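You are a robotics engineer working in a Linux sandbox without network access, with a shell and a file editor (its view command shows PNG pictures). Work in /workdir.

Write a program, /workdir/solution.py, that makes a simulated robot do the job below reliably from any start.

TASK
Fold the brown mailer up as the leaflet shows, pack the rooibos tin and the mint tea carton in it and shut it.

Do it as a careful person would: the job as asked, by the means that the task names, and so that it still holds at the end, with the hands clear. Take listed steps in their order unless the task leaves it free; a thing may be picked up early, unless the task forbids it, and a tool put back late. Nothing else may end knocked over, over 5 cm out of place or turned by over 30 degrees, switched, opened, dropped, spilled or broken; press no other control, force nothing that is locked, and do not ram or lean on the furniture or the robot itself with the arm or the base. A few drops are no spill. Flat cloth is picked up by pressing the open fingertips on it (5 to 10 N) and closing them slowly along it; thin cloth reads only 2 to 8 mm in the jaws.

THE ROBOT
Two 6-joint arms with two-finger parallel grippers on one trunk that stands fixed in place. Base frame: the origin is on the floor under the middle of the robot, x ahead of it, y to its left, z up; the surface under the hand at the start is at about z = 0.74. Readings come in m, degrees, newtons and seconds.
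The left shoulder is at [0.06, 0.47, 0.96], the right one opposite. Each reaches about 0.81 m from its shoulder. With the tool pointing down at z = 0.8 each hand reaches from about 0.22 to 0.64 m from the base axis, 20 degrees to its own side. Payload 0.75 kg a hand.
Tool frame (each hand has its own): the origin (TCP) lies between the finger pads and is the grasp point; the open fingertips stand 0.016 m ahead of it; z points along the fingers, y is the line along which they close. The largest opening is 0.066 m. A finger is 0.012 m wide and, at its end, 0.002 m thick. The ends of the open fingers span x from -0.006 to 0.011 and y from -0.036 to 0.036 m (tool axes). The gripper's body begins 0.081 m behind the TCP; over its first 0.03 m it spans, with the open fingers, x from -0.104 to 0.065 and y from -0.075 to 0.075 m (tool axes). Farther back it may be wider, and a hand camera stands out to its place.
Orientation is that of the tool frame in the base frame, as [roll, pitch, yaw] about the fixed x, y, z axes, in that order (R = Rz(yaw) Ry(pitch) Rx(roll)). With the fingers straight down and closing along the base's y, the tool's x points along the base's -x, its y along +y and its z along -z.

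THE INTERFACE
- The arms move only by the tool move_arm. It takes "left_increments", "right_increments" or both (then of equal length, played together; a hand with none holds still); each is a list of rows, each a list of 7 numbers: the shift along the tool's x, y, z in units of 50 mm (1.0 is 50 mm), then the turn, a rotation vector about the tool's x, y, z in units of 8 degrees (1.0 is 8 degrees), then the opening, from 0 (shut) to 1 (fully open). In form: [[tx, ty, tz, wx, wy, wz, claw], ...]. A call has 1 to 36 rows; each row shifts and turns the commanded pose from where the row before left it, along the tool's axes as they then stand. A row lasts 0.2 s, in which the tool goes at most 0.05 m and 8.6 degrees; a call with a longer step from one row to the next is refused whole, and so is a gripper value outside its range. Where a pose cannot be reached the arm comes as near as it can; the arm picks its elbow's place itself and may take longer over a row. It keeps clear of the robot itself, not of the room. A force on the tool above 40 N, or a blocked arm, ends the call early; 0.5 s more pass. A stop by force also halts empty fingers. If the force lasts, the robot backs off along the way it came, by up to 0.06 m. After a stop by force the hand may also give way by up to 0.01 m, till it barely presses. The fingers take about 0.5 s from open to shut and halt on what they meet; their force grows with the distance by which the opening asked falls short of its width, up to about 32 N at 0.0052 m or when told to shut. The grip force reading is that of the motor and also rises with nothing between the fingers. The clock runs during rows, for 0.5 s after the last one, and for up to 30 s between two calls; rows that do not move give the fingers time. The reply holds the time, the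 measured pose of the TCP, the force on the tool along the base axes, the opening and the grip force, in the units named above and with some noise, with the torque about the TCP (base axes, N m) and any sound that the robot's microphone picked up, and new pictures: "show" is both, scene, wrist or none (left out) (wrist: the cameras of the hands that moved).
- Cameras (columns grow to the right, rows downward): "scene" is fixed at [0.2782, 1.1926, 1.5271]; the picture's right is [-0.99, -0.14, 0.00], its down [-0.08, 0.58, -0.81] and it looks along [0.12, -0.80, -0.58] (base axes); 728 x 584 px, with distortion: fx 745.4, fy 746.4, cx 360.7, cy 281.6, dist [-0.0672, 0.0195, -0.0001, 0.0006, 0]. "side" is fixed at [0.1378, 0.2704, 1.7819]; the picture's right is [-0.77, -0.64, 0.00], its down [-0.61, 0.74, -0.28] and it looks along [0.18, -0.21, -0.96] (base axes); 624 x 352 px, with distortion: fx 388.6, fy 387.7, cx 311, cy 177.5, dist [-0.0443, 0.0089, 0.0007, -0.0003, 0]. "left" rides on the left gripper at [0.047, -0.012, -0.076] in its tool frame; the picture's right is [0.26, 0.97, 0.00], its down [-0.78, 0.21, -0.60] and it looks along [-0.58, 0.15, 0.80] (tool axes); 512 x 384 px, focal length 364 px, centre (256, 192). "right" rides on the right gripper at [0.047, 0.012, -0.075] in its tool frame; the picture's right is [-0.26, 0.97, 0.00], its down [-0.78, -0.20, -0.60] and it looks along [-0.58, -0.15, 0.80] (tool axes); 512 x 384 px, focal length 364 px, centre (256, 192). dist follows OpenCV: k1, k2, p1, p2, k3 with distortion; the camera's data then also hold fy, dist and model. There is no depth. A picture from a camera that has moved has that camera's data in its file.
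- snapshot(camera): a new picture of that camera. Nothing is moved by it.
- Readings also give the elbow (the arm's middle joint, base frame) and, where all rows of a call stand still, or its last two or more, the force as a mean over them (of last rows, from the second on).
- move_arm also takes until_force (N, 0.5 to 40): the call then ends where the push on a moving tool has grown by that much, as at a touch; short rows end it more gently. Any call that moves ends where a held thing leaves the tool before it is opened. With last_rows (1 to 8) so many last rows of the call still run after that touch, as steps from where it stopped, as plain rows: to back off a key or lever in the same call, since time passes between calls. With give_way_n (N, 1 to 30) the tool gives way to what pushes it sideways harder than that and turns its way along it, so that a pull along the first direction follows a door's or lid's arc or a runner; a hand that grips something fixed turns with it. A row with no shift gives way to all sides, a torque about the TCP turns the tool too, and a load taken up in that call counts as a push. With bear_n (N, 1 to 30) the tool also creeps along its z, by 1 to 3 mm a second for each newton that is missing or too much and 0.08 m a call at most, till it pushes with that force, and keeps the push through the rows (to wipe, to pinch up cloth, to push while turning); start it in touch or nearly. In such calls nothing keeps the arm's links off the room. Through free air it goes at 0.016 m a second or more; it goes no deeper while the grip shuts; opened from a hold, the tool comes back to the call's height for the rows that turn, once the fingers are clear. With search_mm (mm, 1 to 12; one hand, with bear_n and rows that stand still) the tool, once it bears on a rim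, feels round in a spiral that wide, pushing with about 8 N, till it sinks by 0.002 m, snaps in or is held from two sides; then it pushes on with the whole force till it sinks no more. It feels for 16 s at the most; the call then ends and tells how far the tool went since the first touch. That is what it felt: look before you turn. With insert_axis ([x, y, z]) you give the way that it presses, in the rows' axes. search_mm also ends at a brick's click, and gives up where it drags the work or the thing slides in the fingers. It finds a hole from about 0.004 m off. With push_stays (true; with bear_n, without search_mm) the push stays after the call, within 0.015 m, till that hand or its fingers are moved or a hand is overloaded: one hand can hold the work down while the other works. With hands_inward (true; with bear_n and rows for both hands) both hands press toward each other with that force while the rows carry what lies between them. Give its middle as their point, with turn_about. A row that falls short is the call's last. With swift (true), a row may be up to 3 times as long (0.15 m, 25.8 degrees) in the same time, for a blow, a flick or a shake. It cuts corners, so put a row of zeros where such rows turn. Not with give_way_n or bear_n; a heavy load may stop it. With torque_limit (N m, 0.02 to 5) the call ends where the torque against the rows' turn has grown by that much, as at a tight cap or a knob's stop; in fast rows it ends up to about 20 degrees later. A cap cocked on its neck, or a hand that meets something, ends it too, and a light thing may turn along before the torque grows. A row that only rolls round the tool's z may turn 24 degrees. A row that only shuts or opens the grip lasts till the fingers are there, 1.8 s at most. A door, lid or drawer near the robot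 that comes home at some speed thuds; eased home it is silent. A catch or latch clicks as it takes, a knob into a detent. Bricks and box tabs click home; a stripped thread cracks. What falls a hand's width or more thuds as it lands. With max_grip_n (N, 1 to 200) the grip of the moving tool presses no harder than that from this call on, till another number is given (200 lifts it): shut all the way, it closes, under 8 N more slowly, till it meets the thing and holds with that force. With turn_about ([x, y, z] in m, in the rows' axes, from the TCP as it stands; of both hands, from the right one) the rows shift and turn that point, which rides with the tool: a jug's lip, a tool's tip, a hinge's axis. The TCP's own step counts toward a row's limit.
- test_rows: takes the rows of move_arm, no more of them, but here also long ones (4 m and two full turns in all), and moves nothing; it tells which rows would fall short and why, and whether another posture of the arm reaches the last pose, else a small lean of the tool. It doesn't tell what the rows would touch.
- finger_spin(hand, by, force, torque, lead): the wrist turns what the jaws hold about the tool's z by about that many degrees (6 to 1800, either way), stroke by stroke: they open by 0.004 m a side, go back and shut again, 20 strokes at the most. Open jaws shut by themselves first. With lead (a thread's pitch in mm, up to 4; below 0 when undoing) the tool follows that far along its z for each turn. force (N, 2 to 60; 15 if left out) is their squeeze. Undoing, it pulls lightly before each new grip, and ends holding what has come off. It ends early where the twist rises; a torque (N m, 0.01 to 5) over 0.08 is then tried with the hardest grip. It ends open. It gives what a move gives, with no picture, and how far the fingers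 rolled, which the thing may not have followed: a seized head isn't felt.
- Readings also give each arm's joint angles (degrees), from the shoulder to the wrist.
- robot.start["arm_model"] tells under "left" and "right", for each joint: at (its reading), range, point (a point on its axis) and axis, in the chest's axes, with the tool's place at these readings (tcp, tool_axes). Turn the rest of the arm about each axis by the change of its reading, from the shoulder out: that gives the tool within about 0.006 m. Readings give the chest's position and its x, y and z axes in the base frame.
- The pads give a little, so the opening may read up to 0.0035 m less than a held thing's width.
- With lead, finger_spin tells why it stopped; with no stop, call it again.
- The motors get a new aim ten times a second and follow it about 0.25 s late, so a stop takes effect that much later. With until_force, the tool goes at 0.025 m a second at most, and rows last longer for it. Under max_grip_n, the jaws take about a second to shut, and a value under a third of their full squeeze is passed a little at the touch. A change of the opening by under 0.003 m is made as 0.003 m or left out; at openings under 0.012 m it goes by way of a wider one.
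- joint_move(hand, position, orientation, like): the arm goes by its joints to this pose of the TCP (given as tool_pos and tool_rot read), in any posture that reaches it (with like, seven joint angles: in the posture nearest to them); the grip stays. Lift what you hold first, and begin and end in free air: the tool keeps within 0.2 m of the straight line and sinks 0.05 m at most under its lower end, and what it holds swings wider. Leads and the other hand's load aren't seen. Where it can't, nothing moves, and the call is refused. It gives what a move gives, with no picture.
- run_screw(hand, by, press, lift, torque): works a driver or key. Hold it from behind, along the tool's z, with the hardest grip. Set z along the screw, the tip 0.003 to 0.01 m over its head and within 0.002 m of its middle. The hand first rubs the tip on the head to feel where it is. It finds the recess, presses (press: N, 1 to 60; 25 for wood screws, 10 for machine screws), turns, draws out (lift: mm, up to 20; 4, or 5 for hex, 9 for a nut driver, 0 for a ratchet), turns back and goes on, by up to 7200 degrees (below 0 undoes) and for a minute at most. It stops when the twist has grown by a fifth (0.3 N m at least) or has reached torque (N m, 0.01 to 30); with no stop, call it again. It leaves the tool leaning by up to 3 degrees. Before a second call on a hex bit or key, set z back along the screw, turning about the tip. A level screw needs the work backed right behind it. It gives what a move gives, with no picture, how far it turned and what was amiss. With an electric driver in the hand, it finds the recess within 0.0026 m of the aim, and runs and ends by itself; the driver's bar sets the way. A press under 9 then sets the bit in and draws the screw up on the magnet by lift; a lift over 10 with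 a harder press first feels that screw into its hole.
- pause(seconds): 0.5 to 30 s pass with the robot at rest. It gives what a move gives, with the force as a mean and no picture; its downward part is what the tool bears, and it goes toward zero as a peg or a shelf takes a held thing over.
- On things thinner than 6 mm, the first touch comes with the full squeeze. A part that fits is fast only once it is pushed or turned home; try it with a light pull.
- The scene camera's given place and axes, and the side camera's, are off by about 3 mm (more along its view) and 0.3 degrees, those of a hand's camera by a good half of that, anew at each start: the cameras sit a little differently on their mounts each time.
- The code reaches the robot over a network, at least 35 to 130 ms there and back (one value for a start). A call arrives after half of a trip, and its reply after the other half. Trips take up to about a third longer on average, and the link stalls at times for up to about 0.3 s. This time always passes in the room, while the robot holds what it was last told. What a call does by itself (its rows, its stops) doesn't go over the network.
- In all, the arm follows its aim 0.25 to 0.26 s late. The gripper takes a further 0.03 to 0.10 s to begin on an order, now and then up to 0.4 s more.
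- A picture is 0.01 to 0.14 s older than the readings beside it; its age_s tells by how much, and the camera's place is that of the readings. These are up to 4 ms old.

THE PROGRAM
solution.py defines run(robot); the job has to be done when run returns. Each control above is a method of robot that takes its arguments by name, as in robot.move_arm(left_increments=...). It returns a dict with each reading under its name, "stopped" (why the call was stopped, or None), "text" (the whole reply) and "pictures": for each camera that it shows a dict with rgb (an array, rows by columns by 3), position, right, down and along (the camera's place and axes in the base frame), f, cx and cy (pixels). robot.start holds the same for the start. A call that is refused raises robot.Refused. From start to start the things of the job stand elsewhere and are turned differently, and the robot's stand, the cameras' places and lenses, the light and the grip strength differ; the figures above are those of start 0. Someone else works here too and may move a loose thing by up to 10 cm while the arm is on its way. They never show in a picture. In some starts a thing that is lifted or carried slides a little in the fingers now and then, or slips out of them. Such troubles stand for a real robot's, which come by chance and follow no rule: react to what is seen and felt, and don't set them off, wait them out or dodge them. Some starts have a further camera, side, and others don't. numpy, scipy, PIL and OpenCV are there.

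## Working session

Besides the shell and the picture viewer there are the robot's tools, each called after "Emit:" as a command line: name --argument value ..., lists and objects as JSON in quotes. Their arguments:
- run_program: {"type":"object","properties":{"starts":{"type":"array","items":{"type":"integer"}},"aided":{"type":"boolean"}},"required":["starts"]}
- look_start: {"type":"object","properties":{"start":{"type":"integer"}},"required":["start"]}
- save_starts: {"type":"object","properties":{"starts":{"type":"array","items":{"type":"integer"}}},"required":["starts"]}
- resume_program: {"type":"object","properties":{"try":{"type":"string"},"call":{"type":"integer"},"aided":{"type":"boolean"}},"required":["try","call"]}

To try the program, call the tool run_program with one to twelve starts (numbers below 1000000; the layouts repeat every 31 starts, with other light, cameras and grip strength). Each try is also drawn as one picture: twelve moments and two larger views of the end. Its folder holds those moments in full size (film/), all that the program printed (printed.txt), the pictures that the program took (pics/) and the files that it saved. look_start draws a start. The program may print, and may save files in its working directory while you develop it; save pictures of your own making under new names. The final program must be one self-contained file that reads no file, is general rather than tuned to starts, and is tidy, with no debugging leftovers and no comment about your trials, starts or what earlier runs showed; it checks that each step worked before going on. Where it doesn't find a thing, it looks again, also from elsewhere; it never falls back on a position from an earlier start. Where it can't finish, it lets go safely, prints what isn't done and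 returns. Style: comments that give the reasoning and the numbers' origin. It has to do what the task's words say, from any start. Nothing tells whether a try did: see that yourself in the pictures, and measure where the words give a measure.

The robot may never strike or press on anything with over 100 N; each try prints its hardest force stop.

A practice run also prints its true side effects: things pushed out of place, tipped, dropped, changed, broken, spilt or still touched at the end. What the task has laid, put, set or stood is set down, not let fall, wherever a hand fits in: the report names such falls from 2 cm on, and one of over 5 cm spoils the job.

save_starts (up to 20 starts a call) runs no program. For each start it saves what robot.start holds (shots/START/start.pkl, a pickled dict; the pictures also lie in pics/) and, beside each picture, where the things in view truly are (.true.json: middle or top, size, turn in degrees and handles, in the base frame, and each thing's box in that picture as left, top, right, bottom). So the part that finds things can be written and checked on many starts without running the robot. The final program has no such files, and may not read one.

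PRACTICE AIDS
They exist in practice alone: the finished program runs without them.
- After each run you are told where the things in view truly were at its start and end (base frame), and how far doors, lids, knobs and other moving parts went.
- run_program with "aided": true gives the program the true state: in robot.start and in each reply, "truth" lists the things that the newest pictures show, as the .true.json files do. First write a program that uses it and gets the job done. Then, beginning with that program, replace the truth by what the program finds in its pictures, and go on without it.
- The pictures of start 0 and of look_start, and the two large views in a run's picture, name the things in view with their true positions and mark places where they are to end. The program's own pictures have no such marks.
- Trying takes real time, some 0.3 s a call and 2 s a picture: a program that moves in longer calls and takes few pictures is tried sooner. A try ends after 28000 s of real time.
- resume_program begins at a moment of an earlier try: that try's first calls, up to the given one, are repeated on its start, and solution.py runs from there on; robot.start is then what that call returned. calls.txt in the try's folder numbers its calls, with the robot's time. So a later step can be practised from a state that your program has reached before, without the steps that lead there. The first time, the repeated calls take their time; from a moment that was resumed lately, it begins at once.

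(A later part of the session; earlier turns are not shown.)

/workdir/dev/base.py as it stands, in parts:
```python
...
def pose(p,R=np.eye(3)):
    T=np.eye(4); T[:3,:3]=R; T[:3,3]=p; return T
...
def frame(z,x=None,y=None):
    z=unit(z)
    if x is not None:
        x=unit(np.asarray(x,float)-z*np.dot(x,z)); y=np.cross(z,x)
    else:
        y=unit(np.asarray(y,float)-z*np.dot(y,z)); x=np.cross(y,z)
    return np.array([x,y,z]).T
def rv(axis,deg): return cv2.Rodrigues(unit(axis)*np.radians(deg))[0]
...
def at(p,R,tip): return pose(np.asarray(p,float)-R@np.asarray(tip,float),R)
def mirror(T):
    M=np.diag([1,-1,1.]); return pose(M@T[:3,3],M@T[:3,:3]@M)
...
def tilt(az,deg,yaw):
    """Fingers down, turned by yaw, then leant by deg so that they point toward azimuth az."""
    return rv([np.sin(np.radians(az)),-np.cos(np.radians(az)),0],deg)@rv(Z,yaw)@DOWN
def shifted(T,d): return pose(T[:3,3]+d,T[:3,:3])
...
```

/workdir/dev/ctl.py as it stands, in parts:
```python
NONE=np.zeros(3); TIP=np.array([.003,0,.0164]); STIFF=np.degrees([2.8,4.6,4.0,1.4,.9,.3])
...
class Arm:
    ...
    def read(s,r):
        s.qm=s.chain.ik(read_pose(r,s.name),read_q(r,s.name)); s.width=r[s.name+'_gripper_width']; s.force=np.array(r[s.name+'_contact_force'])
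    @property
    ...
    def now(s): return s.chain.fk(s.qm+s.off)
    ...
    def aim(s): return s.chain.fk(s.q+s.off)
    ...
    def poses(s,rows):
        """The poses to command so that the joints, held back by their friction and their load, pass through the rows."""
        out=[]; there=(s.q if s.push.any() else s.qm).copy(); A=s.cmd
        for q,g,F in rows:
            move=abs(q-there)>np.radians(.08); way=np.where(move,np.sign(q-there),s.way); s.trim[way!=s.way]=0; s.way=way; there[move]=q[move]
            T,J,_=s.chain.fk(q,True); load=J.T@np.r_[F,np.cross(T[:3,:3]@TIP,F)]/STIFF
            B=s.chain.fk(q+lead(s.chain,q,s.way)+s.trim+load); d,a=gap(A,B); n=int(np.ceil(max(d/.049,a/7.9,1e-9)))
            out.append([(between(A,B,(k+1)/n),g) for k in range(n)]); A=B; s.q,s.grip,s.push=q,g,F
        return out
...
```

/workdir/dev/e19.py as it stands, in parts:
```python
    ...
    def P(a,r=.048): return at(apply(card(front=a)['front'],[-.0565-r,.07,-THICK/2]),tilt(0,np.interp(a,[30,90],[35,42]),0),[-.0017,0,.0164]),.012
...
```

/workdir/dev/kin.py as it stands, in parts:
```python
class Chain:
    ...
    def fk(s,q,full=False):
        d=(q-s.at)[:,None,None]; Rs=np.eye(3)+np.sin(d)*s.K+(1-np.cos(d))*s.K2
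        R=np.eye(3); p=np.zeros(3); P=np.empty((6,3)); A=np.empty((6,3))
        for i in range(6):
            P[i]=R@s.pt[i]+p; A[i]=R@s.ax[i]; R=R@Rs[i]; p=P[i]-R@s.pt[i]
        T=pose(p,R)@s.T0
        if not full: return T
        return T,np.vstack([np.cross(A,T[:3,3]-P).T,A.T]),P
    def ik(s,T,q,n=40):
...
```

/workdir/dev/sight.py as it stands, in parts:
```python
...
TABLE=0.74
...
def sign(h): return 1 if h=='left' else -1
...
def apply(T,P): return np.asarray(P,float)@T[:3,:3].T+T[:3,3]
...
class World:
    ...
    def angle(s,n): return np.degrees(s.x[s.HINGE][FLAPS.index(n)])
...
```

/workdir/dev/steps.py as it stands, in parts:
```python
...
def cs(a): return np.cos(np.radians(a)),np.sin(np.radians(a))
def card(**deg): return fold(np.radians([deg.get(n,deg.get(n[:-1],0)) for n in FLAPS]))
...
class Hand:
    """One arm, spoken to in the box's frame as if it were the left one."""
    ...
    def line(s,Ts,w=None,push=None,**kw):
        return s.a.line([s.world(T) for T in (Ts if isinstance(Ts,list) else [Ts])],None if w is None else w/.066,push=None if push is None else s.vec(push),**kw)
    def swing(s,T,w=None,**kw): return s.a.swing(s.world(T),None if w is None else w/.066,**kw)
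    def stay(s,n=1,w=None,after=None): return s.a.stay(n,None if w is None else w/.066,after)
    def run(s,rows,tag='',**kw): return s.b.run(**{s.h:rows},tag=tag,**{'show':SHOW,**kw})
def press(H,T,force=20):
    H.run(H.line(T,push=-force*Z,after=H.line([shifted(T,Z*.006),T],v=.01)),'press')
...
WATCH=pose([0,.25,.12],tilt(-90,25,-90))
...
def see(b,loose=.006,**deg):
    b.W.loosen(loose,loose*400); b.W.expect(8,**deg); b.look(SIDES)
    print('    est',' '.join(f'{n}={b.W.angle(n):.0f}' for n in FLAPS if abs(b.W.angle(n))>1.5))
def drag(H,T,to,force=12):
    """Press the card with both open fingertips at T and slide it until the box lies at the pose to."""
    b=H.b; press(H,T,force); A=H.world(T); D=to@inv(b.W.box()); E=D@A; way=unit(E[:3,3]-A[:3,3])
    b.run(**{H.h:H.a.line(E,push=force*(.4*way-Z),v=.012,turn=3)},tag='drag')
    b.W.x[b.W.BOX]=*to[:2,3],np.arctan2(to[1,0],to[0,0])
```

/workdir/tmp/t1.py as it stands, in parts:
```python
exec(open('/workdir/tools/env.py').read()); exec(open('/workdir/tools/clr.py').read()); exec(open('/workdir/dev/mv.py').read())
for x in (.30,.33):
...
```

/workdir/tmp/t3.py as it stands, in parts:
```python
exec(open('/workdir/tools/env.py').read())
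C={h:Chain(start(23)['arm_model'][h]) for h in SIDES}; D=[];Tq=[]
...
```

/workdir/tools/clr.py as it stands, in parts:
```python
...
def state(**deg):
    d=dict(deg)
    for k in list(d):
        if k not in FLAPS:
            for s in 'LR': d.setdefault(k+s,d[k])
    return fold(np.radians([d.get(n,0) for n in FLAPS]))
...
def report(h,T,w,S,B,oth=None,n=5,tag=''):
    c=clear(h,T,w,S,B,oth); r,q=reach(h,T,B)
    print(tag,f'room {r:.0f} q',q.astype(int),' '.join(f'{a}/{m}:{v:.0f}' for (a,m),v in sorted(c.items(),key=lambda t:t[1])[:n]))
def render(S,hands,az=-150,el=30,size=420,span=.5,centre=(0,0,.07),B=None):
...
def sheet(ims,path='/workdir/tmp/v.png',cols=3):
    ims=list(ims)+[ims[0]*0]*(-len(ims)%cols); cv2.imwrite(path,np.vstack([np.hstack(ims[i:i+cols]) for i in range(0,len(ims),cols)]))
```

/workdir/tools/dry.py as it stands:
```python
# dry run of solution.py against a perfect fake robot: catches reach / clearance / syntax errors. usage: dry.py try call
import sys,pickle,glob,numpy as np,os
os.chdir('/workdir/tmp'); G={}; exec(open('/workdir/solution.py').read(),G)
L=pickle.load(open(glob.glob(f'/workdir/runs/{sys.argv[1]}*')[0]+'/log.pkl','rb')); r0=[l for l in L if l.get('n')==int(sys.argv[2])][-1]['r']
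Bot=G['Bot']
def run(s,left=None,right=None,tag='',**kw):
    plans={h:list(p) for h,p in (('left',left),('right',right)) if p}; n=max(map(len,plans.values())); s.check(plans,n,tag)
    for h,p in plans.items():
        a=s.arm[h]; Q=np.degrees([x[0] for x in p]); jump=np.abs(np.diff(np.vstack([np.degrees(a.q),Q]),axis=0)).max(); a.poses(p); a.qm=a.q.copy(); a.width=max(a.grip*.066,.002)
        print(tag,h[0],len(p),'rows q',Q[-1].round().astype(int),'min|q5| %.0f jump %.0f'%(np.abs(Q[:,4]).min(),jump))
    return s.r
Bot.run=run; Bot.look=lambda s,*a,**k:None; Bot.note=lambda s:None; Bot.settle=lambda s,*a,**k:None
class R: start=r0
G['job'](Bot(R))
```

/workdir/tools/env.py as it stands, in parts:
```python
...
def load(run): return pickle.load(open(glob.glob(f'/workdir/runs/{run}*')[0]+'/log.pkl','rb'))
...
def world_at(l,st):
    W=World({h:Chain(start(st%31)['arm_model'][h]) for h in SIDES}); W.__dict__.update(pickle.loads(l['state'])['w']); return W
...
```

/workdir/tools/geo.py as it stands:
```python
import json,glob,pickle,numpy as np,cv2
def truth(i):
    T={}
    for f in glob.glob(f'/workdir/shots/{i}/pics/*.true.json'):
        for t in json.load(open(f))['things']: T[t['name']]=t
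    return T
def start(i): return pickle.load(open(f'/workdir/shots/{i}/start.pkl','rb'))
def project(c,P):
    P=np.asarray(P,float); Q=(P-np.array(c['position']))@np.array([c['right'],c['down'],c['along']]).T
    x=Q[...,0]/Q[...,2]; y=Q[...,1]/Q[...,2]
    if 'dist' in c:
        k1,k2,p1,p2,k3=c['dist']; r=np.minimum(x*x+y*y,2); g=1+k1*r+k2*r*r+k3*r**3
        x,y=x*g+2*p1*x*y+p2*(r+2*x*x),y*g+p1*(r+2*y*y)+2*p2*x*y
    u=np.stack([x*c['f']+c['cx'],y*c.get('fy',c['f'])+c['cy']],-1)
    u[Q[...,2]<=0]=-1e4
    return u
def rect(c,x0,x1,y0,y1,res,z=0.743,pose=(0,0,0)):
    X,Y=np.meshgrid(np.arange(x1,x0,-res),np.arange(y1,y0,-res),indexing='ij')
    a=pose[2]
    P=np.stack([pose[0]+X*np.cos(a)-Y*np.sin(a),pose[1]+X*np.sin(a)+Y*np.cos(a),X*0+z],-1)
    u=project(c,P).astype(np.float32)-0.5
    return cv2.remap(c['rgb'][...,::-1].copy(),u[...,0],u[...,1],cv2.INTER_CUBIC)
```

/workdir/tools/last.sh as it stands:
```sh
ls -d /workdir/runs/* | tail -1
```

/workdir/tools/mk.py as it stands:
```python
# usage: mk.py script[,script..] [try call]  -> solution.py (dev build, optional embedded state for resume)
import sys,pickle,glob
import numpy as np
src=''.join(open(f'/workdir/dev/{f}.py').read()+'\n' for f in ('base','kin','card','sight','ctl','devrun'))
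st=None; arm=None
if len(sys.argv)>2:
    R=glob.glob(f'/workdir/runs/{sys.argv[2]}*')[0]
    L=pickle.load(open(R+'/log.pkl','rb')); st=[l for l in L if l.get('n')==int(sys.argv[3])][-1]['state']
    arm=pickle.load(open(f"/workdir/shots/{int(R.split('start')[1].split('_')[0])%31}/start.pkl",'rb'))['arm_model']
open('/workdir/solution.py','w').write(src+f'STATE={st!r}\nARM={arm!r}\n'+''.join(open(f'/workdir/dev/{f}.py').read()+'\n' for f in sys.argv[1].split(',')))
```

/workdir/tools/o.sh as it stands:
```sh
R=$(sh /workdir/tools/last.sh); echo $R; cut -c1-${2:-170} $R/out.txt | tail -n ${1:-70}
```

View /workdir/start0/pics/000_scene.png

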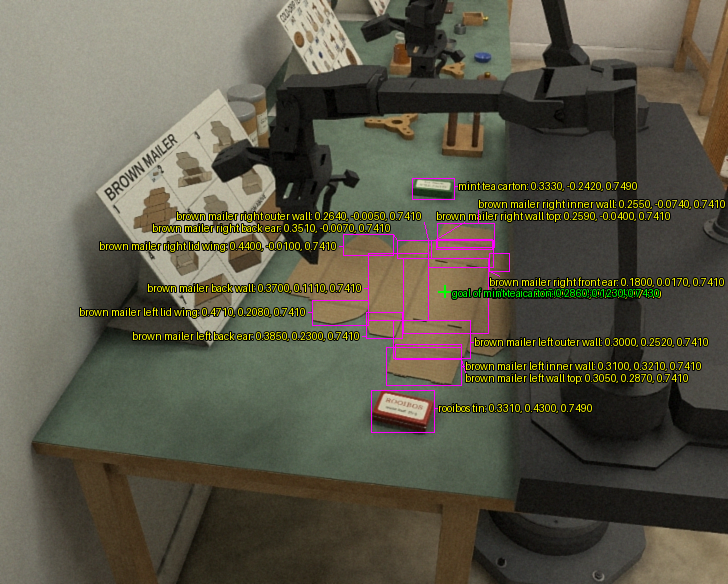

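```bash
cd /workdir
python3 tools/pics.py 50:l,50:r,50:s 3 0.9 029; tail -30 runs/029_start18/out.txt | cut -c1-170
```

```text
    look [(367, 434), (225, 360)] [308.1  -8.2   1.3]
    est back=80 lid=3 wingL=3
#33 over r -20 2 51 e 2 -1 1 F -5 -11 1 w66 | T 308 -6 1 back=81 wingL=3
#34 press r -21 2 19 e 1 -1 -1 F 2 5 18 w66 | T 308 -6 1 back=81 wingL=3
#35 drag r 101 9 19 e 1 0 -1 F -14 -12 12 w66 | 
#36 over r 6 -40 60 e 1 0 2 F -9 -11 0 w66 | T 421 2 1 back=75
#37 over l -92 73 70 e 2 0 0 F -4 8 1 w40 | T 421 2 1 back=75
    look [(80, 96)] [418.6  -2.1   0.5]
    est back=80 lid=3 wingL=3
#38 press r 17 -42 18 e 2 -2 0 F 12 17 27 w66 | T 421 2 1 back=75
#39 pry l -64 74 66 e 0 1 -4 F -10 4 -1 w66 | T 424 0 -1 back=75 front=46
#40 free l -96 72 70 e 3 -1 0 F 6 -11 -4 w66 | T 423 0 -1 back=75 front=20
   CLOSE under: left stand 0
#41 under l -115 69 34 e -5 -1 -1 F -10 5 -4 w11 | T 423 0 -1 back=75 front=29
#42 a60 l -90 68 59 e 3 -2 5 F -6 2 -4 w12 | T 423 0 -1 back=75 front=63
#43 a92 l -62 74 60 e 6 4 -1 F -8 7 3 w12 | T 423 -1 -1 back=75 front=94
   CLOSE a124: hands 5
#44 a124 l -41 73 46 e 2 3 -7 F -7 6 6 w12 | T 423 -1 -1 back=75 front=125 wingL=3
   CLOSE leave: hands 5
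#45 leave r 16 -239 108 e 1 1 0 F 8 6 -3 w66 | T 424 -1 -1 back=74 front=127 wingL=3
#46 a152 l -26 69 38 e 1 -1 2 F -9 9 21 w11 | T 432 -4 -1 back=74 fearL=-5 fearR=-5 front=140 wingL=3
#47 wait l -24 69 37 e 3 -1 1 F -6 6 17 w11 | T 432 -5 -1 back=74 fearL=-14 fearR=-14 front=143 wingL=3
#48 back l -87 70 55 e 3 0 -1 F 4 -9 -5 w12 | T 439 -3 -3 back=74 front=84
#49 up l -87 91 136 e 2 1 0 F 3 -9 -4 w12 | T 439 -3 -3 front=84 wingL=3
#50 watch l 2 249 120 e 2 -1 0 F 10 -4 -3 w66 | #50 watch r 0 -250 120 e 0 0 0 F 8 3 -5 w66 | T 439 -3 -3 wingL=3
    look [(357, 443), (238, 382)] [438.1  -4.8  -3.5]
    est front=84 back=73 lid=3 wingL=3
```

View /workdir/tmp/v.png

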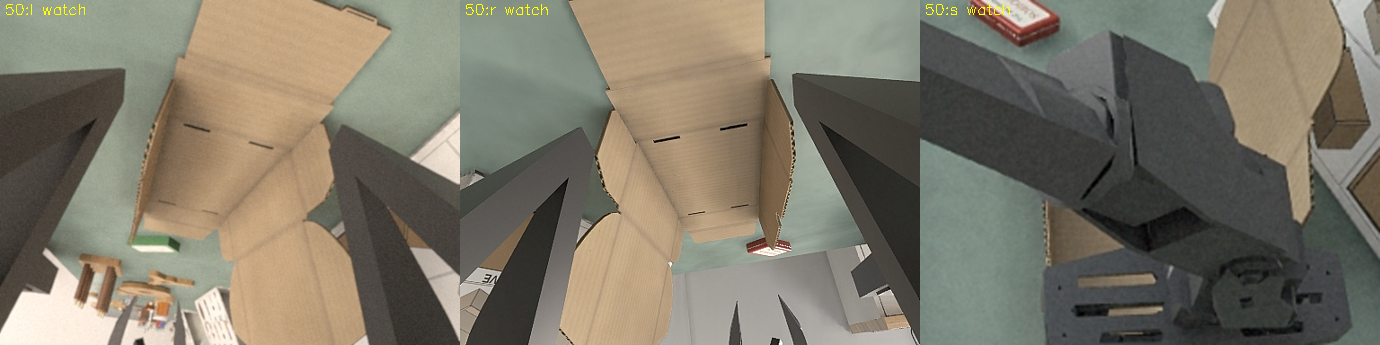

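```bash
cd /workdir; cat >> dev/steps.py <<'E'
def astride(M,x,y,n,slope,w):
    """Tool lying along a standing panel M, pointing inward and down, the middle of its fingertips at (x,y,n) of that panel."""
    up=M[:3,0]*np.sign(M[2,0]); c,s=cs(slope)
    return at(apply(M,[x,y,n]),frame(-(c*M[:3,1]+s*up),x=-up),TIP)
SWEEP=np.array([(62,-22),(30,-20),(29,0),(25,12),(17,21),(6,26),(-14,27)])/1e3
def ear_poses(b,wall,w=.038):
    M=card(**{wall:b.W.angle(wall)})[wall]; x=(.0565+.035)*(1 if wall=='back' else -1)
    return lambda dy,n,w=w:astride(M,x,.095+dy,n-w/2,23,w)
def fold_ear(H,wall):
    b=H.b; P=ear_poses(b,wall); w=.038
    H.run(H.line([P(*p) for p in SWEEP[:2]],w,v=.015),'behind')
    H.run(H.line([P(*p) for p in SWEEP[2:]],v=.006),'sweep')
    rows=None
    for t in (.8,.6,.4,.2,0): rows=H.line(P(-.014,.027*t,w*t),w*t,after=rows)
    H.run(H.stay(15,after=rows),'pinch')
    H.run(H.line([P(.01,.03,.05),P(.07,.03,.05)],v=.015,after=H.line(P(-.014,.03,.05),.05,v=.002)),'out')
HOLD=at([-.012,0,.003],tilt(0,0,180),TIP)
E
cat > tmp/c1.py <<'E'
exec(open('/workdir/tools/env.py').read()); exec(open('/workdir/tools/clr.py').read()); exec(open('/workdir/dev/steps.py').read())
B=pose([.43,0,TABLE]); ims=[]
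for wall in ('front','back'):
    M=card(**{wall:86})[wall]; x=(.0565+.035)*(1 if wall=='back' else -1); e='fearL' if wall=='front' else 'bearL'
    for (dy,n),th,w in [(SWEEP[1],0,.038),(SWEEP[3],30,.038),(SWEEP[6],120,.038),((-.014,.0014),178,.003)]:
        T=astride(M,x,.095+dy,n-w/2,23,w); S=state(front=86,back=86,**{e:th})
        report('left',T,w,S,B,(mirror(HOLD),.066),tag=f'{wall} {th}',n=6)
        if th in(120,): ims.append(render(S,[(T,w),(mirror(HOLD),.066)],az=170,el=15,centre=(0,.06,.08)))
report('right',mirror(HOLD),.066,S,B)
sheet(ims,cols=2)
E
python3 tmp/c1.py
```

```text
front 0 room 3 q [  29   40  127  115   61 -172] f+/fearL:6 cam/table:11 cam/innerL:18 f-/table:28 f+/table:31 f+/front:32
front 30 room 9 q [  27   41  121  110   59 -166] f+/fearL:-3 cam/table:13 cam/innerL:13 f+/front:25 f-/table:30 f+/outerL:30
front 120 room 14 q [  31   43  114  112   56 -161] f+/fearL:-2 f-/front:10 f-/fearL:11 cam/innerL:13 cam/table:14 cam/topL:22
front 178 room 13 q [  32   42  115  113   56 -162] f+/front:0 f+/fearL:0 f-/front:0 f-/fearL:1 cam/innerL:13 cam/table:13
back 0 room 13 q [  17   57   78   84   63 -126] f-/bearL:6 cam/table:11 cam/innerL:18 f+/table:28 f-/table:31 f-/back:32
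back 30 room 17 q [  19   53   87   87   62 -132] f-/bearL:-3 cam/table:13 cam/innerL:13 f-/back:25 f+/table:30 f-/outerL:30
back 120 room 17 q [  24   53   87   91   58 -131] f-/bearL:-2 rail/wingL:8 dummy/wingL:9 f+/back:10 f+/bearL:11 cam/innerL:13
back 178 room 16 q [  24   54   85   90   59 -130] f-/back:0 f-/bearL:0 f+/back:0 f+/bearL:1 f-/wingL:8 f+/wingL:8
 room 5 q [  53   65   38    0   76 -127] f+/base:0 f-/base:0 f+/table:3 f-/table:3 cam/lid:13
```

View /workdir/tmp/v.png

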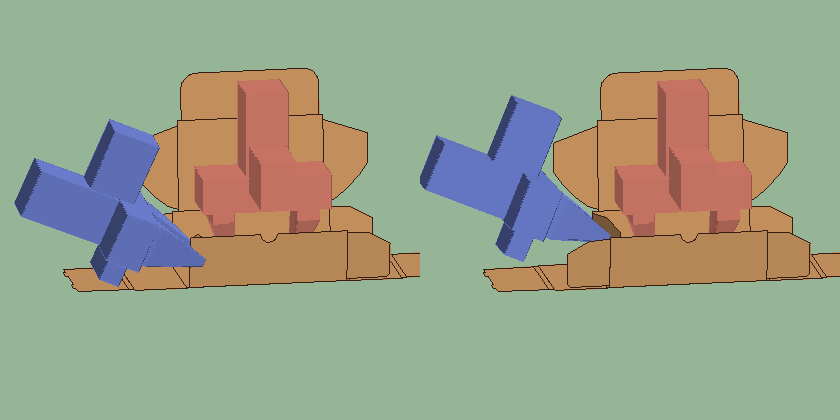

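```bash
cd /workdir; python3 - <<'E'
s=open('dev/steps.py').read()
s=s.replace("astride(M,x,.095+dy,n-w/2,23,w)","astride(M,x,.095+dy,n-w/2,23 if wall=='back' else 38,w)").replace("HOLD=at([-.012,0,.003]","HOLD=at([-.012,.02,.003]")
open('dev/steps.py','w').write(s)
E
cat > dev/e20.py <<'E'
def job(b):
    L,R=Hand(b,'left'),Hand(b,'right')
    up=lambda T,y=0,z=.05:shifted(T,np.array([0,y,z]))
    P=ear_poses(b,'front')
    b.run(right=R.line(up(HOLD,0,.03),after=R.swing(up(HOLD,.03,.1))),left=L.swing(up(P(*SWEEP[0]),0,.02),.038),tag='over',show='both')
    press(R,HOLD)
    fold_ear(L,'front')
    P=ear_poses(b,'back'); L.run(L.line([up(P(*SWEEP[0]),.02,.02)]),'over')
    fold_ear(L,'back')
    L.run(L.swing(WATCH,.066),'watch')
E
python3 tools/mk.py steps,e20 029 50; python3 tools/dry.py 029 50
```

```text
over l 9 rows q [  26   27  128   96   45 -157] min|q5| 45 jump 9
over r 20 rows q [  50   58   48    2   75 -124] min|q5| 49 jump 4
press r 8 rows q [  50   60   48    2   72 -124] min|q5| 72 jump 1
behind l 5 rows q [  31   32  124  102   43 -158] min|q5| 43 jump 2
sweep l 17 rows q [  33   37  109   94   41 -144] min|q5| 41 jump 1
pinch l 20 rows q [  34   37  111   96   40 -146] min|q5| 40 jump 0
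out l 9 rows q [  22   34  118   90   47 -152] min|q5| 40 jump 2
over l 7 rows q [  11   64   61   73   77 -106] min|q5| 51 jump 11Traceback (most recent call last):
  File "/workdir/tools/dry.py", line 14, in <module>
    G['job'](Bot(R))
    ~~~~~~~~^^^^^^^^
  File "<string>", line 553, in job
  File "<string>", line 537, in fold_ear
  File "<string>", line 496, in line
  File "<string>", line 362, in line
Failed: left hand cannot reach [0.554 0.138 0.772] [  16.   68.   56.   74.   74. -102.]
```

```bash
cd /workdir; cat > dev/e20.py <<'E'
def job(b):
    L,R=Hand(b,'left'),Hand(b,'right')
    up=lambda T,y=0,z=.05:shifted(T,np.array([0,y,z]))
    b.run(right=R.line(up(HOLD,0,.03),after=R.swing(up(HOLD,.03,.1))),tag='over',show='both')
    drag(R,HOLD,pose([.40,0,TABLE]),15)
    b.run(right=R.line(R.aim,push=-20*Z),left=L.stay(1),tag='hold',show='both'); see(b,front=84,back=74)
    P=ear_poses(b,'front')
    L.run(L.swing(up(P(*SWEEP[0]),0,.02),.038),'over')
    fold_ear(L,'front')
    P=ear_poses(b,'back'); L.run(L.line([up(P(*SWEEP[0]),.02,.02)]),'over')
    fold_ear(L,'back')
    L.run(L.swing(WATCH,.066),'watch')
E
python3 tools/mk.py steps,e20 029 50; python3 tools/dry.py 029 50
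```

```text
over r 20 rows q [  50   58   48    2   75 -124] min|q5| 49 jump 4
press r 7 rows q [  50   60   48    2   72 -124] min|q5| 72 jump 1
drag r 4 rows q [  53   55   58    2   66 -124] min|q5| 66 jump 3
hold l 1 rows q [ 21  17 112  33  47 -92] min|q5| 47 jump 0
hold r 2 rows q [  53   55   58    2   66 -124] min|q5| 66 jump 0
    est front=84 back=74 lid=3 wingL=3
over l 10 rows q [  32   23  139  114   43 -168] min|q5| 43 jump 10Traceback (most recent call last):
  File "/workdir/tools/dry.py", line 14, in <module>
    G['job'](Bot(R))
    ~~~~~~~~^^^^^^^^
  File "<string>", line 553, in job
  File "<string>", line 537, in fold_ear
  File "<string>", line 496, in line
  File "<string>", line 362, in line
Failed: left hand cannot reach [0.298 0.168 0.784] [  33.   28.  138.  116.   45. -171.]
```

Emit:
resume_program --try "029_start18" --call 50 --aided true

```text
start 18: the program ran to its end; ended at 191 s after 10 calls; force stops 0; side effects: mailer is still touched; picture: runs/030_start18/film.png
truly, at the start (base frame, m): brown mailer middle [0.304, -0.007, 0.741], turned -88.0 degrees; rooibos tin middle [0.378, 0.31, 0.749], turned -57.0 degrees; brown mailer inside top [0.308, -0.006, 0.743], turned -88.0 degrees; mint tea carton middle [0.396, -0.294, 0.749], turned 32.0 degrees; brown mailer right back ear middle [0.396, -0.123, 0.741], turned to 0.0 degrees (shut 90.0, open 0.0); brown mailer right wall top middle [0.311, -0.171, 0.741], turned to 0.0 degrees (shut 90.0, open 0.0); brown mailer right inner wall middle [0.312, -0.206, 0.741], turned to 0.0 degrees (shut 90.0, open 0.0); brown mailer right outer wall middle [0.31, -0.137, 0.741], turned to -0.0 degrees (shut 90.0, open 0.0); brown mailer right lid wing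 middle [0.483, -0.11, 0.741], turned to 0.0 degrees (shut 90.0, open 0.0); brown mailer right front ear middle [0.223, -0.13, 0.741], turned to -0.0 degrees (shut 90.0, open 0.0); brown mailer left inner wall middle [0.296, 0.192, 0.741], turned to 0.0 degrees (shut 90.0, open 0.0); brown mailer back wall middle [0.392, -0.003, 0.741], turned to -0.0 degrees (shut 90.0, open 0.0); brown mailer left wall top middle [0.298, 0.158, 0.741], turned to 0.0 degrees (shut 90.0, open 0.0); brown mailer left back ear middle [0.386, 0.117, 0.741], turned to 0.0 degrees (shut 90.0, open 0.0); brown mailer left outer wall middle [0.299, 0.123, 0.741], turned to -0.0 degrees (shut 90.0, open 0.0); brown mailer lid middle [0.479, 0.0, 0.741], turned to -0.0 degrees (shut 90.0, open 0.0)
truly, at the end (base frame, m): brown mailer middle [0.411, -0.013, 0.741], turned -100.0 degrees; brown mailer inside top [0.415, -0.014, 0.743], turned -100.0 degrees; mint tea carton middle [0.396, -0.294, 0.749], turned 32.0 degrees; brown mailer front wall middle [0.352, -0.003, 0.773], turned to 83.8 degrees (shut 90.0, open 0.0); brown mailer back wall middle [0.475, -0.024, 0.772], turned to 73.2 degrees (shut 90.0, open 0.0); brown mailer left inner wall middle [0.445, 0.183, 0.742], turned to -0.0 degrees (shut 90.0, open 0.0); brown mailer left back ear middle [0.496, 0.094, 0.77], turned to -0.9 degrees (shut 90.0, open 0.0); brown mailer left wall top middle [0.439, 0.149, 0.742], turned to 1.1 degrees (shut 90.0, open 0.0); brown mailer right front ear middle [0.331, -0.121, 0.771], turned to -0.6 degrees (shut 90.0, open 0.0); brown mailer right outer wall middle [0.388, -0.141, 0.742], turned to 0.0 degrees (shut 90.0, open 0.0); brown mailer left outer wall middle [0.433, 0.115, 0.742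], turned to 0.1 degrees (shut 90.0, open 0.0); brown mailer left lid wing middle [0.518, 0.08, 0.855], turned to 2.7 degrees (shut 90.0, open 0.0); brown mailer right back ear middle [0.455, -0.142, 0.77], turned to -1.1 degrees (shut 90.0, open 0.0); brown mailer lid middle [0.5, -0.029, 0.854], turned to -0.2 degrees (shut 90.0, open 0.0); brown mailer left front ear middle [0.375, 0.115, 0.772], turned to 4.7 degrees (shut 90.0, open 0.0); brown mailer right wall top middle [0.382, -0.175, 0.742], turned to 0.0 degrees (shut 90.0, open 0.0)
truly, parts that move: brown mailer right back ear turns from 90 (shut) to 0 (open) degrees: 0 at the start, -1.3 to 0 on the way, -1.1 at the end; brown mailer right wall top turns from 90 (shut) to 0 (open) degrees: 0 at the start, 0 to 0.1 on the way, 0 at the end; brown mailer right inner wall turns from 90 (shut) to 0 (open) degrees: 0 at the start, 0 to 0 on the way, 0 at the end; brown mailer right outer wall turns from 90 (shut) to 0 (open) degrees: -0 at the start, -0 to 0.4 on the way, 0 at the end; brown mailer right lid wing turns from 90 (shut) to 0 (open) degrees: 0 at the start, 0 to 0.2 on the way, 0.2 at the end; brown mailer right front ear turns from 90 (shut) to 0 (open) degrees: -0 at the start, -13.8 to -0 on the way, -0.6 at the end; brown mailer left inner wall turns from 90 (shut) to 0 (open) degrees: 0 at the start, 0 to 0 on the way, -0 at the end; brown mailer back wall turns from 90 (shut) to 0 (open) degrees: -0 at the start, -0 to 81.1 on the way, 73.2 at the end
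```

```bash
cd /workdir; sh tools/o.sh
```

```text
/workdir/runs/030_start18
#51 over r -13 -20 53 e 2 0 3 F -11 -13 2 w66 | T 439 -3 -3 back=74 front=84
#52 press r -15 -20 19 e 0 0 -1 F 8 9 19 w66 | T 439 -3 -3 back=74 front=84
#53 drag r -53 -22 20 e -1 -4 0 F 13 11 6 w66 | 
#54 hold l 16 247 120 e 0 0 0 F 3 -1 -4 w66 | #54 hold r -17 -24 19 e -2 -4 0 F -3 -4 10 w66 | T 401 -1 -1 back=74 front=83 wingL=3
    look [(23, 47), (289, 443)] [401.   -2.1  -0.9]
    est front=84 back=72 lid=3 wingL=3
#55 over l -101 168 62 e 1 0 -3 F 2 1 3 w38 | T 401 -1 -1 back=74 front=83
#56 behind l -98 136 43 e 2 0 -2 F -3 4 4 w38 | T 401 -1 -1 back=74 front=83
#57 sweep l -53 95 45 e 1 3 -5 F -10 15 8 w37 | T 412 -14 -9 back=73 fearL=15 front=97
#58 pinch l -60 91 48 e 1 -1 0 F 6 -4 -6 w0 | T 411 -13 -9 back=73 fearL=5 front=84
#59 out l -54 175 49 e 2 -1 0 F 5 -3 -8 w50 | T 411 -13 -10 back=73 fearL=5 front=84
#60 over l 111 188 51 e 2 -2 0 F -9 2 4 w50 | T 411 -13 -10 back=73 fearL=5 front=84 wingL=3
   CLOSE behind: left table -7
EXC Failed('behind: left table would collide [ 0.401  -0.0021 -0.0159]') ['job:555', 'fold_ear:537', 'run:499', 'run:411', 'check:437']
```

```bash
cd /workdir; python3 tools/pics.py 54:l,55:l,56:l,57:l,58:l,57:s 3 0.9
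```

```text
(no output)
```

View /workdir/tmp/v.png

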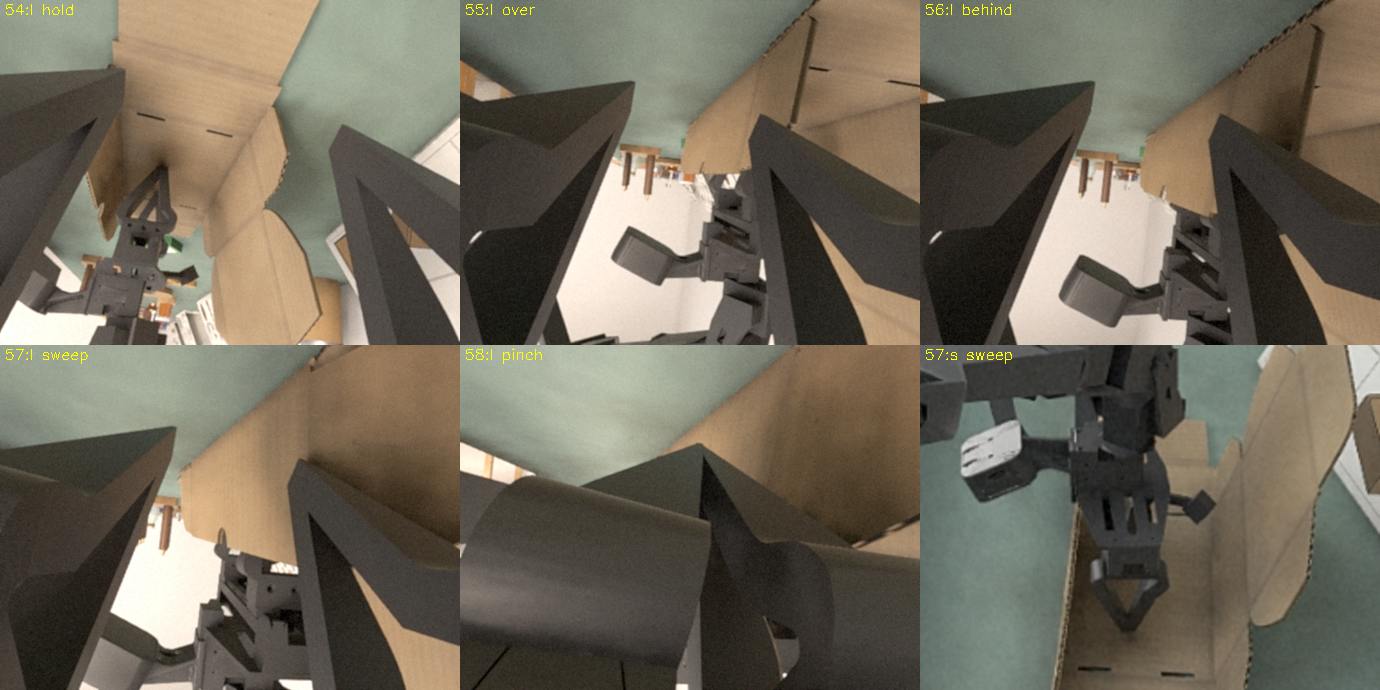

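```bash
cd /workdir; cat > tmp/c2.py <<'E'
exec(open('/workdir/tools/env.py').read())
L=load('030'); ch=Chain(start(18)['arm_model']['right'])
for l in L[:8]:
    a=pickle.loads(l['state'])['a']['right']; qc=ch.ik(a['cmd'],a['q']); r=l['r']; T,J,_=ch.fk(a['qm'],True)
    tau=-J.T@np.r_[r['right_contact_force'],r['right_moment']]
    print(l['n'],l['tag'],'t%.1f'%r['clock'],'cmd-qm',np.degrees(qc-a['qm']).round(2),'q-qm',np.degrees(a['q']-a['qm']).round(2),'way',a['way'].astype(int),'tau',tau.round(1),'z',round(T[2,3]*1e3,1))
E
python3 tmp/c2.py
```

```text
51 over t167.7 cmd-qm [ 0.15  0.56 -0.22  0.32 -0.44 -0.01] q-qm [-0.02  0.19  0.26  0.54 -0.06 -0.16] way [ 1  1 -1 -1 -1  1] tau [-0.4 -1.6 -4.2 -0.1 -3.6 -0. ] z 794.3
52 press t169.8 cmd-qm [ 0.14  2.24  1.36  0.21 -0.17 -0.15] q-qm [-0.03 -0.   -0.16  0.12  0.19 -0.03] way [ 1  1  1  1 -1 -1] tau [ 0.3 13.6  9.2 -0.2  2.6  0. ] z 760.3
53 drag t171.2 cmd-qm [ 1.17 -0.07  1.54  1.19 -0.47 -0.84] q-qm [-0.03  0.12 -0.21  0.37 -0.87 -0.72] way [ 1 -1  1  1 -1 -1] tau [ 2.5  6.4  6.8  0.6  3.3 -0.2] z 761.2
54 hold t172.2 cmd-qm [ 0.13  0.66  1.04  0.36 -0.6  -0.3 ] q-qm [-0.04  0.38 -0.79  0.28 -0.25 -0.19] way [ 1 -1  1  1 -1 -1] tau [-0.   4.9  1.6 -0.2 -0.5 -0. ] z 760.9
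55 over t176.2 cmd-qm [ 0.16  0.61  1.13  0.27 -0.71 -0.14] q-qm [-0.01  0.33 -0.7   0.19 -0.36 -0.02] way [ 1 -1  1  1 -1 -1] tau [ 0.6  4.5  1.6  0.  -0.5 -0. ] z 760.9
56 behind t177.9 cmd-qm [ 0.16  0.61  1.13  0.27 -0.71 -0.14] q-qm [-0.01  0.33 -0.7   0.19 -0.36 -0.02] way [ 1 -1  1  1 -1 -1] tau [ 0.1  4.3  1.7 -0.1 -0.2  0. ] z 760.9
57 sweep t181.9 cmd-qm [ 1.14  0.65  1.11  0.9  -0.69 -0.71] q-qm [ 0.97  0.37 -0.72  0.82 -0.34 -0.59] way [ 1 -1  1  1 -1 -1] tau [ 2.8  4.7  2.1  0.4 -0.1 -0.2] z 761.1
58 pinch t186.6 cmd-qm [ 1.02  0.6   1.15  0.9  -0.69 -0.73] q-qm [ 0.85  0.33 -0.68  0.82 -0.34 -0.62] way [ 1 -1  1  1 -1 -1] tau [ 2.8  3.9  1.5  0.8 -0.3 -0.1] z 760.9
```

```bash
cd /workdir; cat > tmp/c2.py <<'E'
exec(open('/workdir/tools/env.py').read())
for run,ns in (('030',range(51,61)),('029',range(33,46))):
  L=load(run)
  for l in L:
    if l['n'] not in ns: continue
    r=l['r']; W=world_at(l,18); a=pickle.loads(l['state'])['a']['right']; T=W.chain['right'].fk(a['qm']+W.x[12:18])
    print(l['n'],l['tag'],'F',r['right_contact_force'],'M',r['right_moment'],'Mtool',(T[:3,:3].T@r['right_moment']).round(2),'y_z deg %.2f'%np.degrees(T[2,1]),'w',r['right_gripper_width'])
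print(L[-1]['r']['text'][:900])
E
python3 tmp/c2.py
```

```text
51 over F [-11.3, -12.7, 2.5] M [-0.15, 0.2, -0.01] Mtool [-0.16 -0.19  0.01] y_z deg -0.01 w 0.066
52 press F [8.1, 9.0, 19.2] M [0.23, 0.02, 0.04] Mtool [ 0.23 -0.03 -0.04] y_z deg 0.05 w 0.0656
53 drag F [13.1, 10.7, 5.7] M [0.06, 0.04, -0.16] Mtool [ 0.06 -0.04  0.16] y_z deg 0.98 w 0.0658
54 hold F [-2.8, -3.7, 9.7] M [0.43, -0.19, -0.04] Mtool [0.43 0.19 0.04] y_z deg 0.70 w 0.0656
55 over F [-1.3, -3.6, 9.0] M [0.31, -0.08, -0.05] Mtool [0.31 0.08 0.05] y_z deg 0.70 w 0.0658
56 behind F [-1.2, -2.1, 8.1] M [0.3, -0.09, 0.0] Mtool [ 0.3   0.09 -0.  ] y_z deg 0.70 w 0.0658
57 sweep F [2.8, -4.1, 8.6] M [0.41, 0.18, -0.19] Mtool [ 0.41 -0.19  0.19] y_z deg 1.00 w 0.0653
58 pinch F [2.4, -4.8, 7.5] M [0.17, -0.11, -0.14] Mtool [0.17 0.1  0.14] y_z deg 1.00 w 0.0656
59 out F [2.4, -3.1, 7.4] M [0.15, -0.05, -0.15] Mtool [0.15 0.04 0.15] y_z deg 0.90 w 0.0656
60 over F [2.1, -2.6, 7.9] M [0.23, -0.11, -0.13] Mtool [0.23 0.1  0.13] y_z deg 0.90 w 0.0656
33 over F [-4.7, -11.1, 1.2] M [0.21, -0.08, 0.02] Mtool [ 0.09 -0.21 -0.02] y_z deg -0.61 w 0.066
34 press F [2.0, 4.6, 18.0] M [-0.1, 0.52, 0.09] Mtool [-0.52  0.09 -0.09] y_z deg -0.25 w 0.066
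35 drag F [-14.4, -11.9, 11.9] M [0.09, 0.21, -0.02] Mtool [-0.21 -0.09  0.02] y_z deg -0.23 w 0.066
36 over F [-8.7, -11.0, 0.4] M [0.12, -0.13, 0.05] Mtool [ 0.13  0.13 -0.02] y_z deg -0.01 w 0.066
37 over F [-6.1, -6.7, 1.3] M [0.11, -0.14, 0.01] Mtool [0.11 0.14 0.02] y_z deg -0.11 w 0.066
38 press F [12.2, 16.7, 26.8] M [0.55, 0.06, 0.07] Mtool [ 0.55 -0.06  0.07] y_z deg 0.14 w 0.066
39 pry F [9.2, 11.2, 25.3] M [0.28, -0.03, -0.29] Mtool [0.2  0.03 0.35] y_z deg 0.02 w 0.066
40 free F [8.2, 8.0, 25.3] M [0.46, -0.15, -0.16] Mtool [0.41 0.14 0.27] y_z deg -0.08 w 0.066
41 under F [8.0, 9.3, 23.0] M [0.31, -0.07, -0.28] Mtool [0.23 0.06 0.35] y_z deg 0.02 w 0.066
42 a60 F [6.9, 7.1, 25.3] M [0.37, -0.15, -0.23] Mtool [0.3  0.14 0.32] y_z deg 0.02 w 0.066
43 a92 F [6.4, 8.1, 25.2] M [0.42, -0.21, -0.22] Mtool [0.35 0.2  0.32] y_z deg 0.02 w 0.066
44 a124 F [5.7, 8.5, 24.2] M [0.42, -0.2, -0.18] Mtool [0.36 0.19 0.28] y_z deg 0.02 w 0.066
45 leave F [7.9, 6.2, -3.2] M [-0.2, 0.15, -0.05] Mtool [-0.2  -0.15  0.  ] y_z deg -0.23 w 0.066
clock: 163.0
left_tool_pos: [0.4182, 0.2499, 0.8606]
left_tool_rot: [179.3, 25.9, 89.8]
left_contact_force: [9.5, -4.0, -2.9]
left_mean force: [9.27, -3.95, -2.92]
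left_moment: [0.04, 0.18, -0.17]
left_gripper_width: 0.066
left_grasp_force: 0.0
left_joint angles: [20.5, 17.4, 0.0, 111.4, 34.0, 46.3, -92.4]
left_elbow: [0.1971, 0.419, 1.2281]
right_tool_pos: [0.424, -0.2516, 0.8646]
right_tool_rot: [178.0, 27.0, -94.0]
right_contact_force: [7.9, 3.2, -5.0]
right_mean force: [7.56, 2.77, -4.36]
right_moment: [-0.05, -0.19, -0.03]
right_gripper_width: 0.066
right_grasp_force: 0.1
right_joint angles: [19.3, 18.1, 0.0, 109.9, 35.0, 48.4, -90.1]
right_elbow: [0.2011, -0.421, 1.2272]
left joints allow a turn about the tool's z of: [80.0, -260.0]
right joints allow a turn about the tool's z of: [260.0, -80.0]
chest position: [-0.0, 0.0001, 0.96]
chest axes: [[1.0, 0.0, 0.0], [0.0, 1.0, 0.0], [0.
```

```bash
cd /workdir; python3 - <<'E'
s=open('dev/ctl.py').read()
s=s.replace("""        out=[]; there=(s.q if s.push.any() else s.qm).copy(); A=s.cmd
        for q,g,F in rows:
            move=abs(q-there)>np.radians(.08); way=np.where(move,np.sign(q-there),s.way); s.trim[way!=s.way]=0; s.way=way; there[move]=q[move]
            T,J,_=s.chain.fk(q,True); load=J.T@np.r_[F,np.cross(T[:3,:3]@TIP,F)]/STIFF
""","""        out=[]; there=(s.q if s.push.any() else s.qm).copy(); A=s.cmd
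        for q,g,F in rows:
            T,J,_=s.chain.fk(q,True); load,more=(J.T@np.r_[f,np.cross(T[:3,:3]@TIP,f)]/STIFF for f in (F,F-s.push))
            move=abs(q-there)>np.radians(.08); way=np.where(move,np.sign(q-there),np.where(abs(more)>np.radians(.08),np.sign(more),s.way))
            s.trim[way!=s.way]=0; s.way=way; there[move]=q[move]
""")
s=s.replace("s.force=np.array(r[s.name+'_contact_force'])","s.force=np.array(r[s.name+'_contact_force']); s.moment=np.array(r[s.name+'_moment'])")
open('dev/ctl.py','w').write(s)
s=open('dev/steps.py').read()
s=s.replace("""    up=M[:3,0]*np.sign(M[2,0]); c,s=cs(slope)
    return at(apply(M,[x,y,n]),frame(-(c*M[:3,1]+s*up),x=-up),TIP)""","""    return at(apply(M,[x,y,n]),tilt(-90,90-slope,-90),TIP)""")
s+='''def hold(H,T,force=24):
    press(H,T,force)
    for _ in range(2):
        m=H.a.now[:3,0]@H.a.moment; print('    lever',round(m,2))
        if abs(m)<.4: break
        H.b.run(**{H.h:H.a.stay(1,after=H.a.line(H.a.aim@pose(TIP,rv(X,m/.8))@pose(-TIP)))},tag='level')
def up(T,z=.05,y=0,x=0): return shifted(T,np.array([x,y,z]))
'''
open('dev/steps.py','w').write(s)
E
cat > dev/e20.py <<'E'
def job(b):
    L,R=Hand(b,'left'),Hand(b,'right')
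    b.run(right=R.line(up(HOLD,.03),after=R.swing(up(HOLD,.1,.03))),tag='over',show='both')
    drag(R,HOLD,pose([.41,0,TABLE]),15)
    b.run(right=R.line([R.aim,up(R.aim,.02)],push=NONE),left=L.stay(1),tag='off',show='both'); see(b,front=84,back=74)
    hold(R,HOLD)
    P=ear_poses(b,'front')
    L.run(L.swing(up(P(*SWEEP[0]),.02),.038),'over')
    fold_ear(L,'front')
    P=ear_poses(b,'back'); L.run(L.line([up(P(*SWEEP[0]),.02,.02)]),'over')
    fold_ear(L,'back')
    L.run(L.swing(WATCH,.066),'watch')
E
python3 tools/mk.py steps,e20 029 50; python3 tools/dry.py 029 50 2>&1 | tail -14
```

```text
    lever -0.05
over l 9 rows q [  30   25  134  103   44 -155] min|q5| 44 jump 10
behind l 5 rows q [  34   30  130  109   43 -157] min|q5| 43 jump 3
sweep l 17 rows q [  36   35  115   99   40 -143] min|q5| 40 jump 1
pinch l 20 rows q [  37   34  117  101   40 -145] min|q5| 40 jump 0
out l 9 rows q [  24   31  126   95   46 -151] min|q5| 40 jump 2
over l 7 rows q [  11   51   89   84   65 -138] min|q5| 49 jump 6
   CLOSE behind: left table 3
behind l 5 rows q [  17   56   84   88   61 -137] min|q5| 61 jump 2
   CLOSE sweep: left table 5
sweep l 17 rows q [  24   51   92   96   57 -141] min|q5| 57 jump 1
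pinch l 20 rows q [  24   52   90   95   57 -140] min|q5| 57 jump 0
out l 9 rows q [  14   48  100   90   63 -146] min|q5| 57 jump 2
watch l 9 rows q [ 21  16 113  34  46 -93] min|q5| 46 jump 8
```

```bash
cd /workdir; python3 - <<'E'
s=open('dev/steps.py').read()
a=s.index('def astride'); c=s.index('SWEEP=')
s=s[:a]+s[c:]
a=s.index('def ear_poses'); c=s.index('def fold_ear')
s=s[:a]+'''def ear_poses(b,wall,w=.038,z=.037):
    k=1 if wall=='back' else -1; x=.0565+z/np.tan(np.radians(b.W.angle(wall)))
    return lambda dy,n,w=w:at([k*(x-n+w/2),.095+dy,z],tilt(-90,67 if wall=='back' else 52,-90),TIP)
'''+s[c:]
open('dev/steps.py','w').write(s)
E
python3 tools/mk.py steps,e20 029 50; python3 tools/dry.py 029 50 2>&1 | grep -E 'CLOSE|Fail|Error'
```

```text
(no output)
```

Emit:
resume_program --try "029_start18" --call 50 --aided true

```text
start 18: the program ran to its end; ended at 210 s after 16 calls; force stops 0; side effects: mailer is still touched; picture: runs/031_start18/film.png
truly, at the start (base frame, m): brown mailer middle [0.304, -0.007, 0.741], turned -88.0 degrees; rooibos tin middle [0.378, 0.31, 0.749], turned -57.0 degrees; brown mailer inside top [0.308, -0.006, 0.743], turned -88.0 degrees; mint tea carton middle [0.396, -0.294, 0.749], turned 32.0 degrees; brown mailer right back ear middle [0.396, -0.123, 0.741], turned to 0.0 degrees (shut 90.0, open 0.0); brown mailer right wall top middle [0.311, -0.171, 0.741], turned to 0.0 degrees (shut 90.0, open 0.0); brown mailer right inner wall middle [0.312, -0.206, 0.741], turned to 0.0 degrees (shut 90.0, open 0.0); brown mailer right outer wall middle [0.31, -0.137, 0.741], turned to -0.0 degrees (shut 90.0, open 0.0); brown mailer right lid wing middle [0.483, -0.11, 0.741], turned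 to 0.0 degrees (shut 90.0, open 0.0); brown mailer right front ear middle [0.223, -0.13, 0.741], turned to -0.0 degrees (shut 90.0, open 0.0); brown mailer left inner wall middle [0.296, 0.192, 0.741], turned to 0.0 degrees (shut 90.0, open 0.0); brown mailer back wall middle [0.392, -0.003, 0.741], turned to -0.0 degrees (shut 90.0, open 0.0); brown mailer left wall top middle [0.298, 0.158, 0.741], turned to 0.0 degrees (shut 90.0, open 0.0); brown mailer left back ear middle [0.386, 0.117, 0.741], turned to 0.0 degrees (shut 90.0, open 0.0); brown mailer left outer wall middle [0.299, 0.123, 0.741], turned to -0.0 degrees (shut 90.0, open 0.0); brown mailer lid middle [0.479, 0.0, 0.741], turned to -0.0 degrees (shut 90.0, open 0.0)
truly, at the end (base frame, m): brown mailer middle [0.418, -0.012, 0.741], turned -95.0 degrees; rooibos tin middle [0.378, 0.31, 0.749], turned -57.0 degrees; brown mailer inside top [0.422, -0.012, 0.743], turned -95.0 degrees; mint tea carton middle [0.396, -0.294, 0.749], turned 32.0 degrees; brown mailer front wall middle [0.358, -0.007, 0.773], turned to 83.8 degrees (shut 90.0, open 0.0); brown mailer back wall middle [0.481, -0.017, 0.773], turned to 78.5 degrees (shut 90.0, open 0.0); brown mailer right outer wall middle [0.407, -0.141, 0.742], turned to 0.8 degrees (shut 90.0, open 0.0); brown mailer right front ear middle [0.348, -0.126, 0.771], turned to -0.6 degrees (shut 90.0, open 0.0); brown mailer right back ear middle [0.471, -0.137, 0.771], turned to -1.1 degrees (shut 90.0, open 0.0); brown mailer left inner wall middle [0.435, 0.187, 0.742], turned to -0.0 degrees (shut 90.0, open 0.0); brown mailer lid middle [0.498, -0.019, 0.857], turned to -0.5 degrees (shut 90.0, open 0.0); brown mailer right wall top middle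 [0.404, -0.176, 0.742], turned to 0.0 degrees (shut 90.0, open 0.0); brown mailer left back ear middle [0.471, 0.095, 0.775], turned to 50.3 degrees (shut 90.0, open 0.0); brown mailer left front ear middle [0.37, 0.113, 0.772], turned to 2.7 degrees (shut 90.0, open 0.0); brown mailer left wall top middle [0.432, 0.153, 0.742], turned to 1.2 degrees (shut 90.0, open 0.0); brown mailer left outer wall middle [0.429, 0.118, 0.741], turned to 0.0 degrees (shut 90.0, open 0.0)
truly, parts that move: brown mailer right back ear turns from 90 (shut) to 0 (open) degrees: 0 at the start, -1.1 to 0 on the way, -1.1 at the end; brown mailer right wall top turns from 90 (shut) to 0 (open) degrees: 0 at the start, 0 to 0.1 on the way, 0 at the end; brown mailer right inner wall turns from 90 (shut) to 0 (open) degrees: 0 at the start, 0 to 0 on the way, 0 at the end; brown mailer right outer wall turns from 90 (shut) to 0 (open) degrees: -0 at the start, -0 to 0.9 on the way, 0.8 at the end; brown mailer right lid wing turns from 90 (shut) to 0 (open) degrees: 0 at the start, 0 to 0.2 on the way, 0.2 at the end; brown mailer right front ear turns from 90 (shut) to 0 (open) degrees: -0 at the start, -0.6 to -0 on the way, -0.6 at the end; brown mailer left inner wall turns from 90 (shut) to 0 (open) degrees: 0 at the start, 0 to 0 on the way, -0 at the end; brown mailer back wall turns from 90 (shut) to 0 (open) degrees: -0 at the start, -0 to 78.5 on the way, 78.5 at the end
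```

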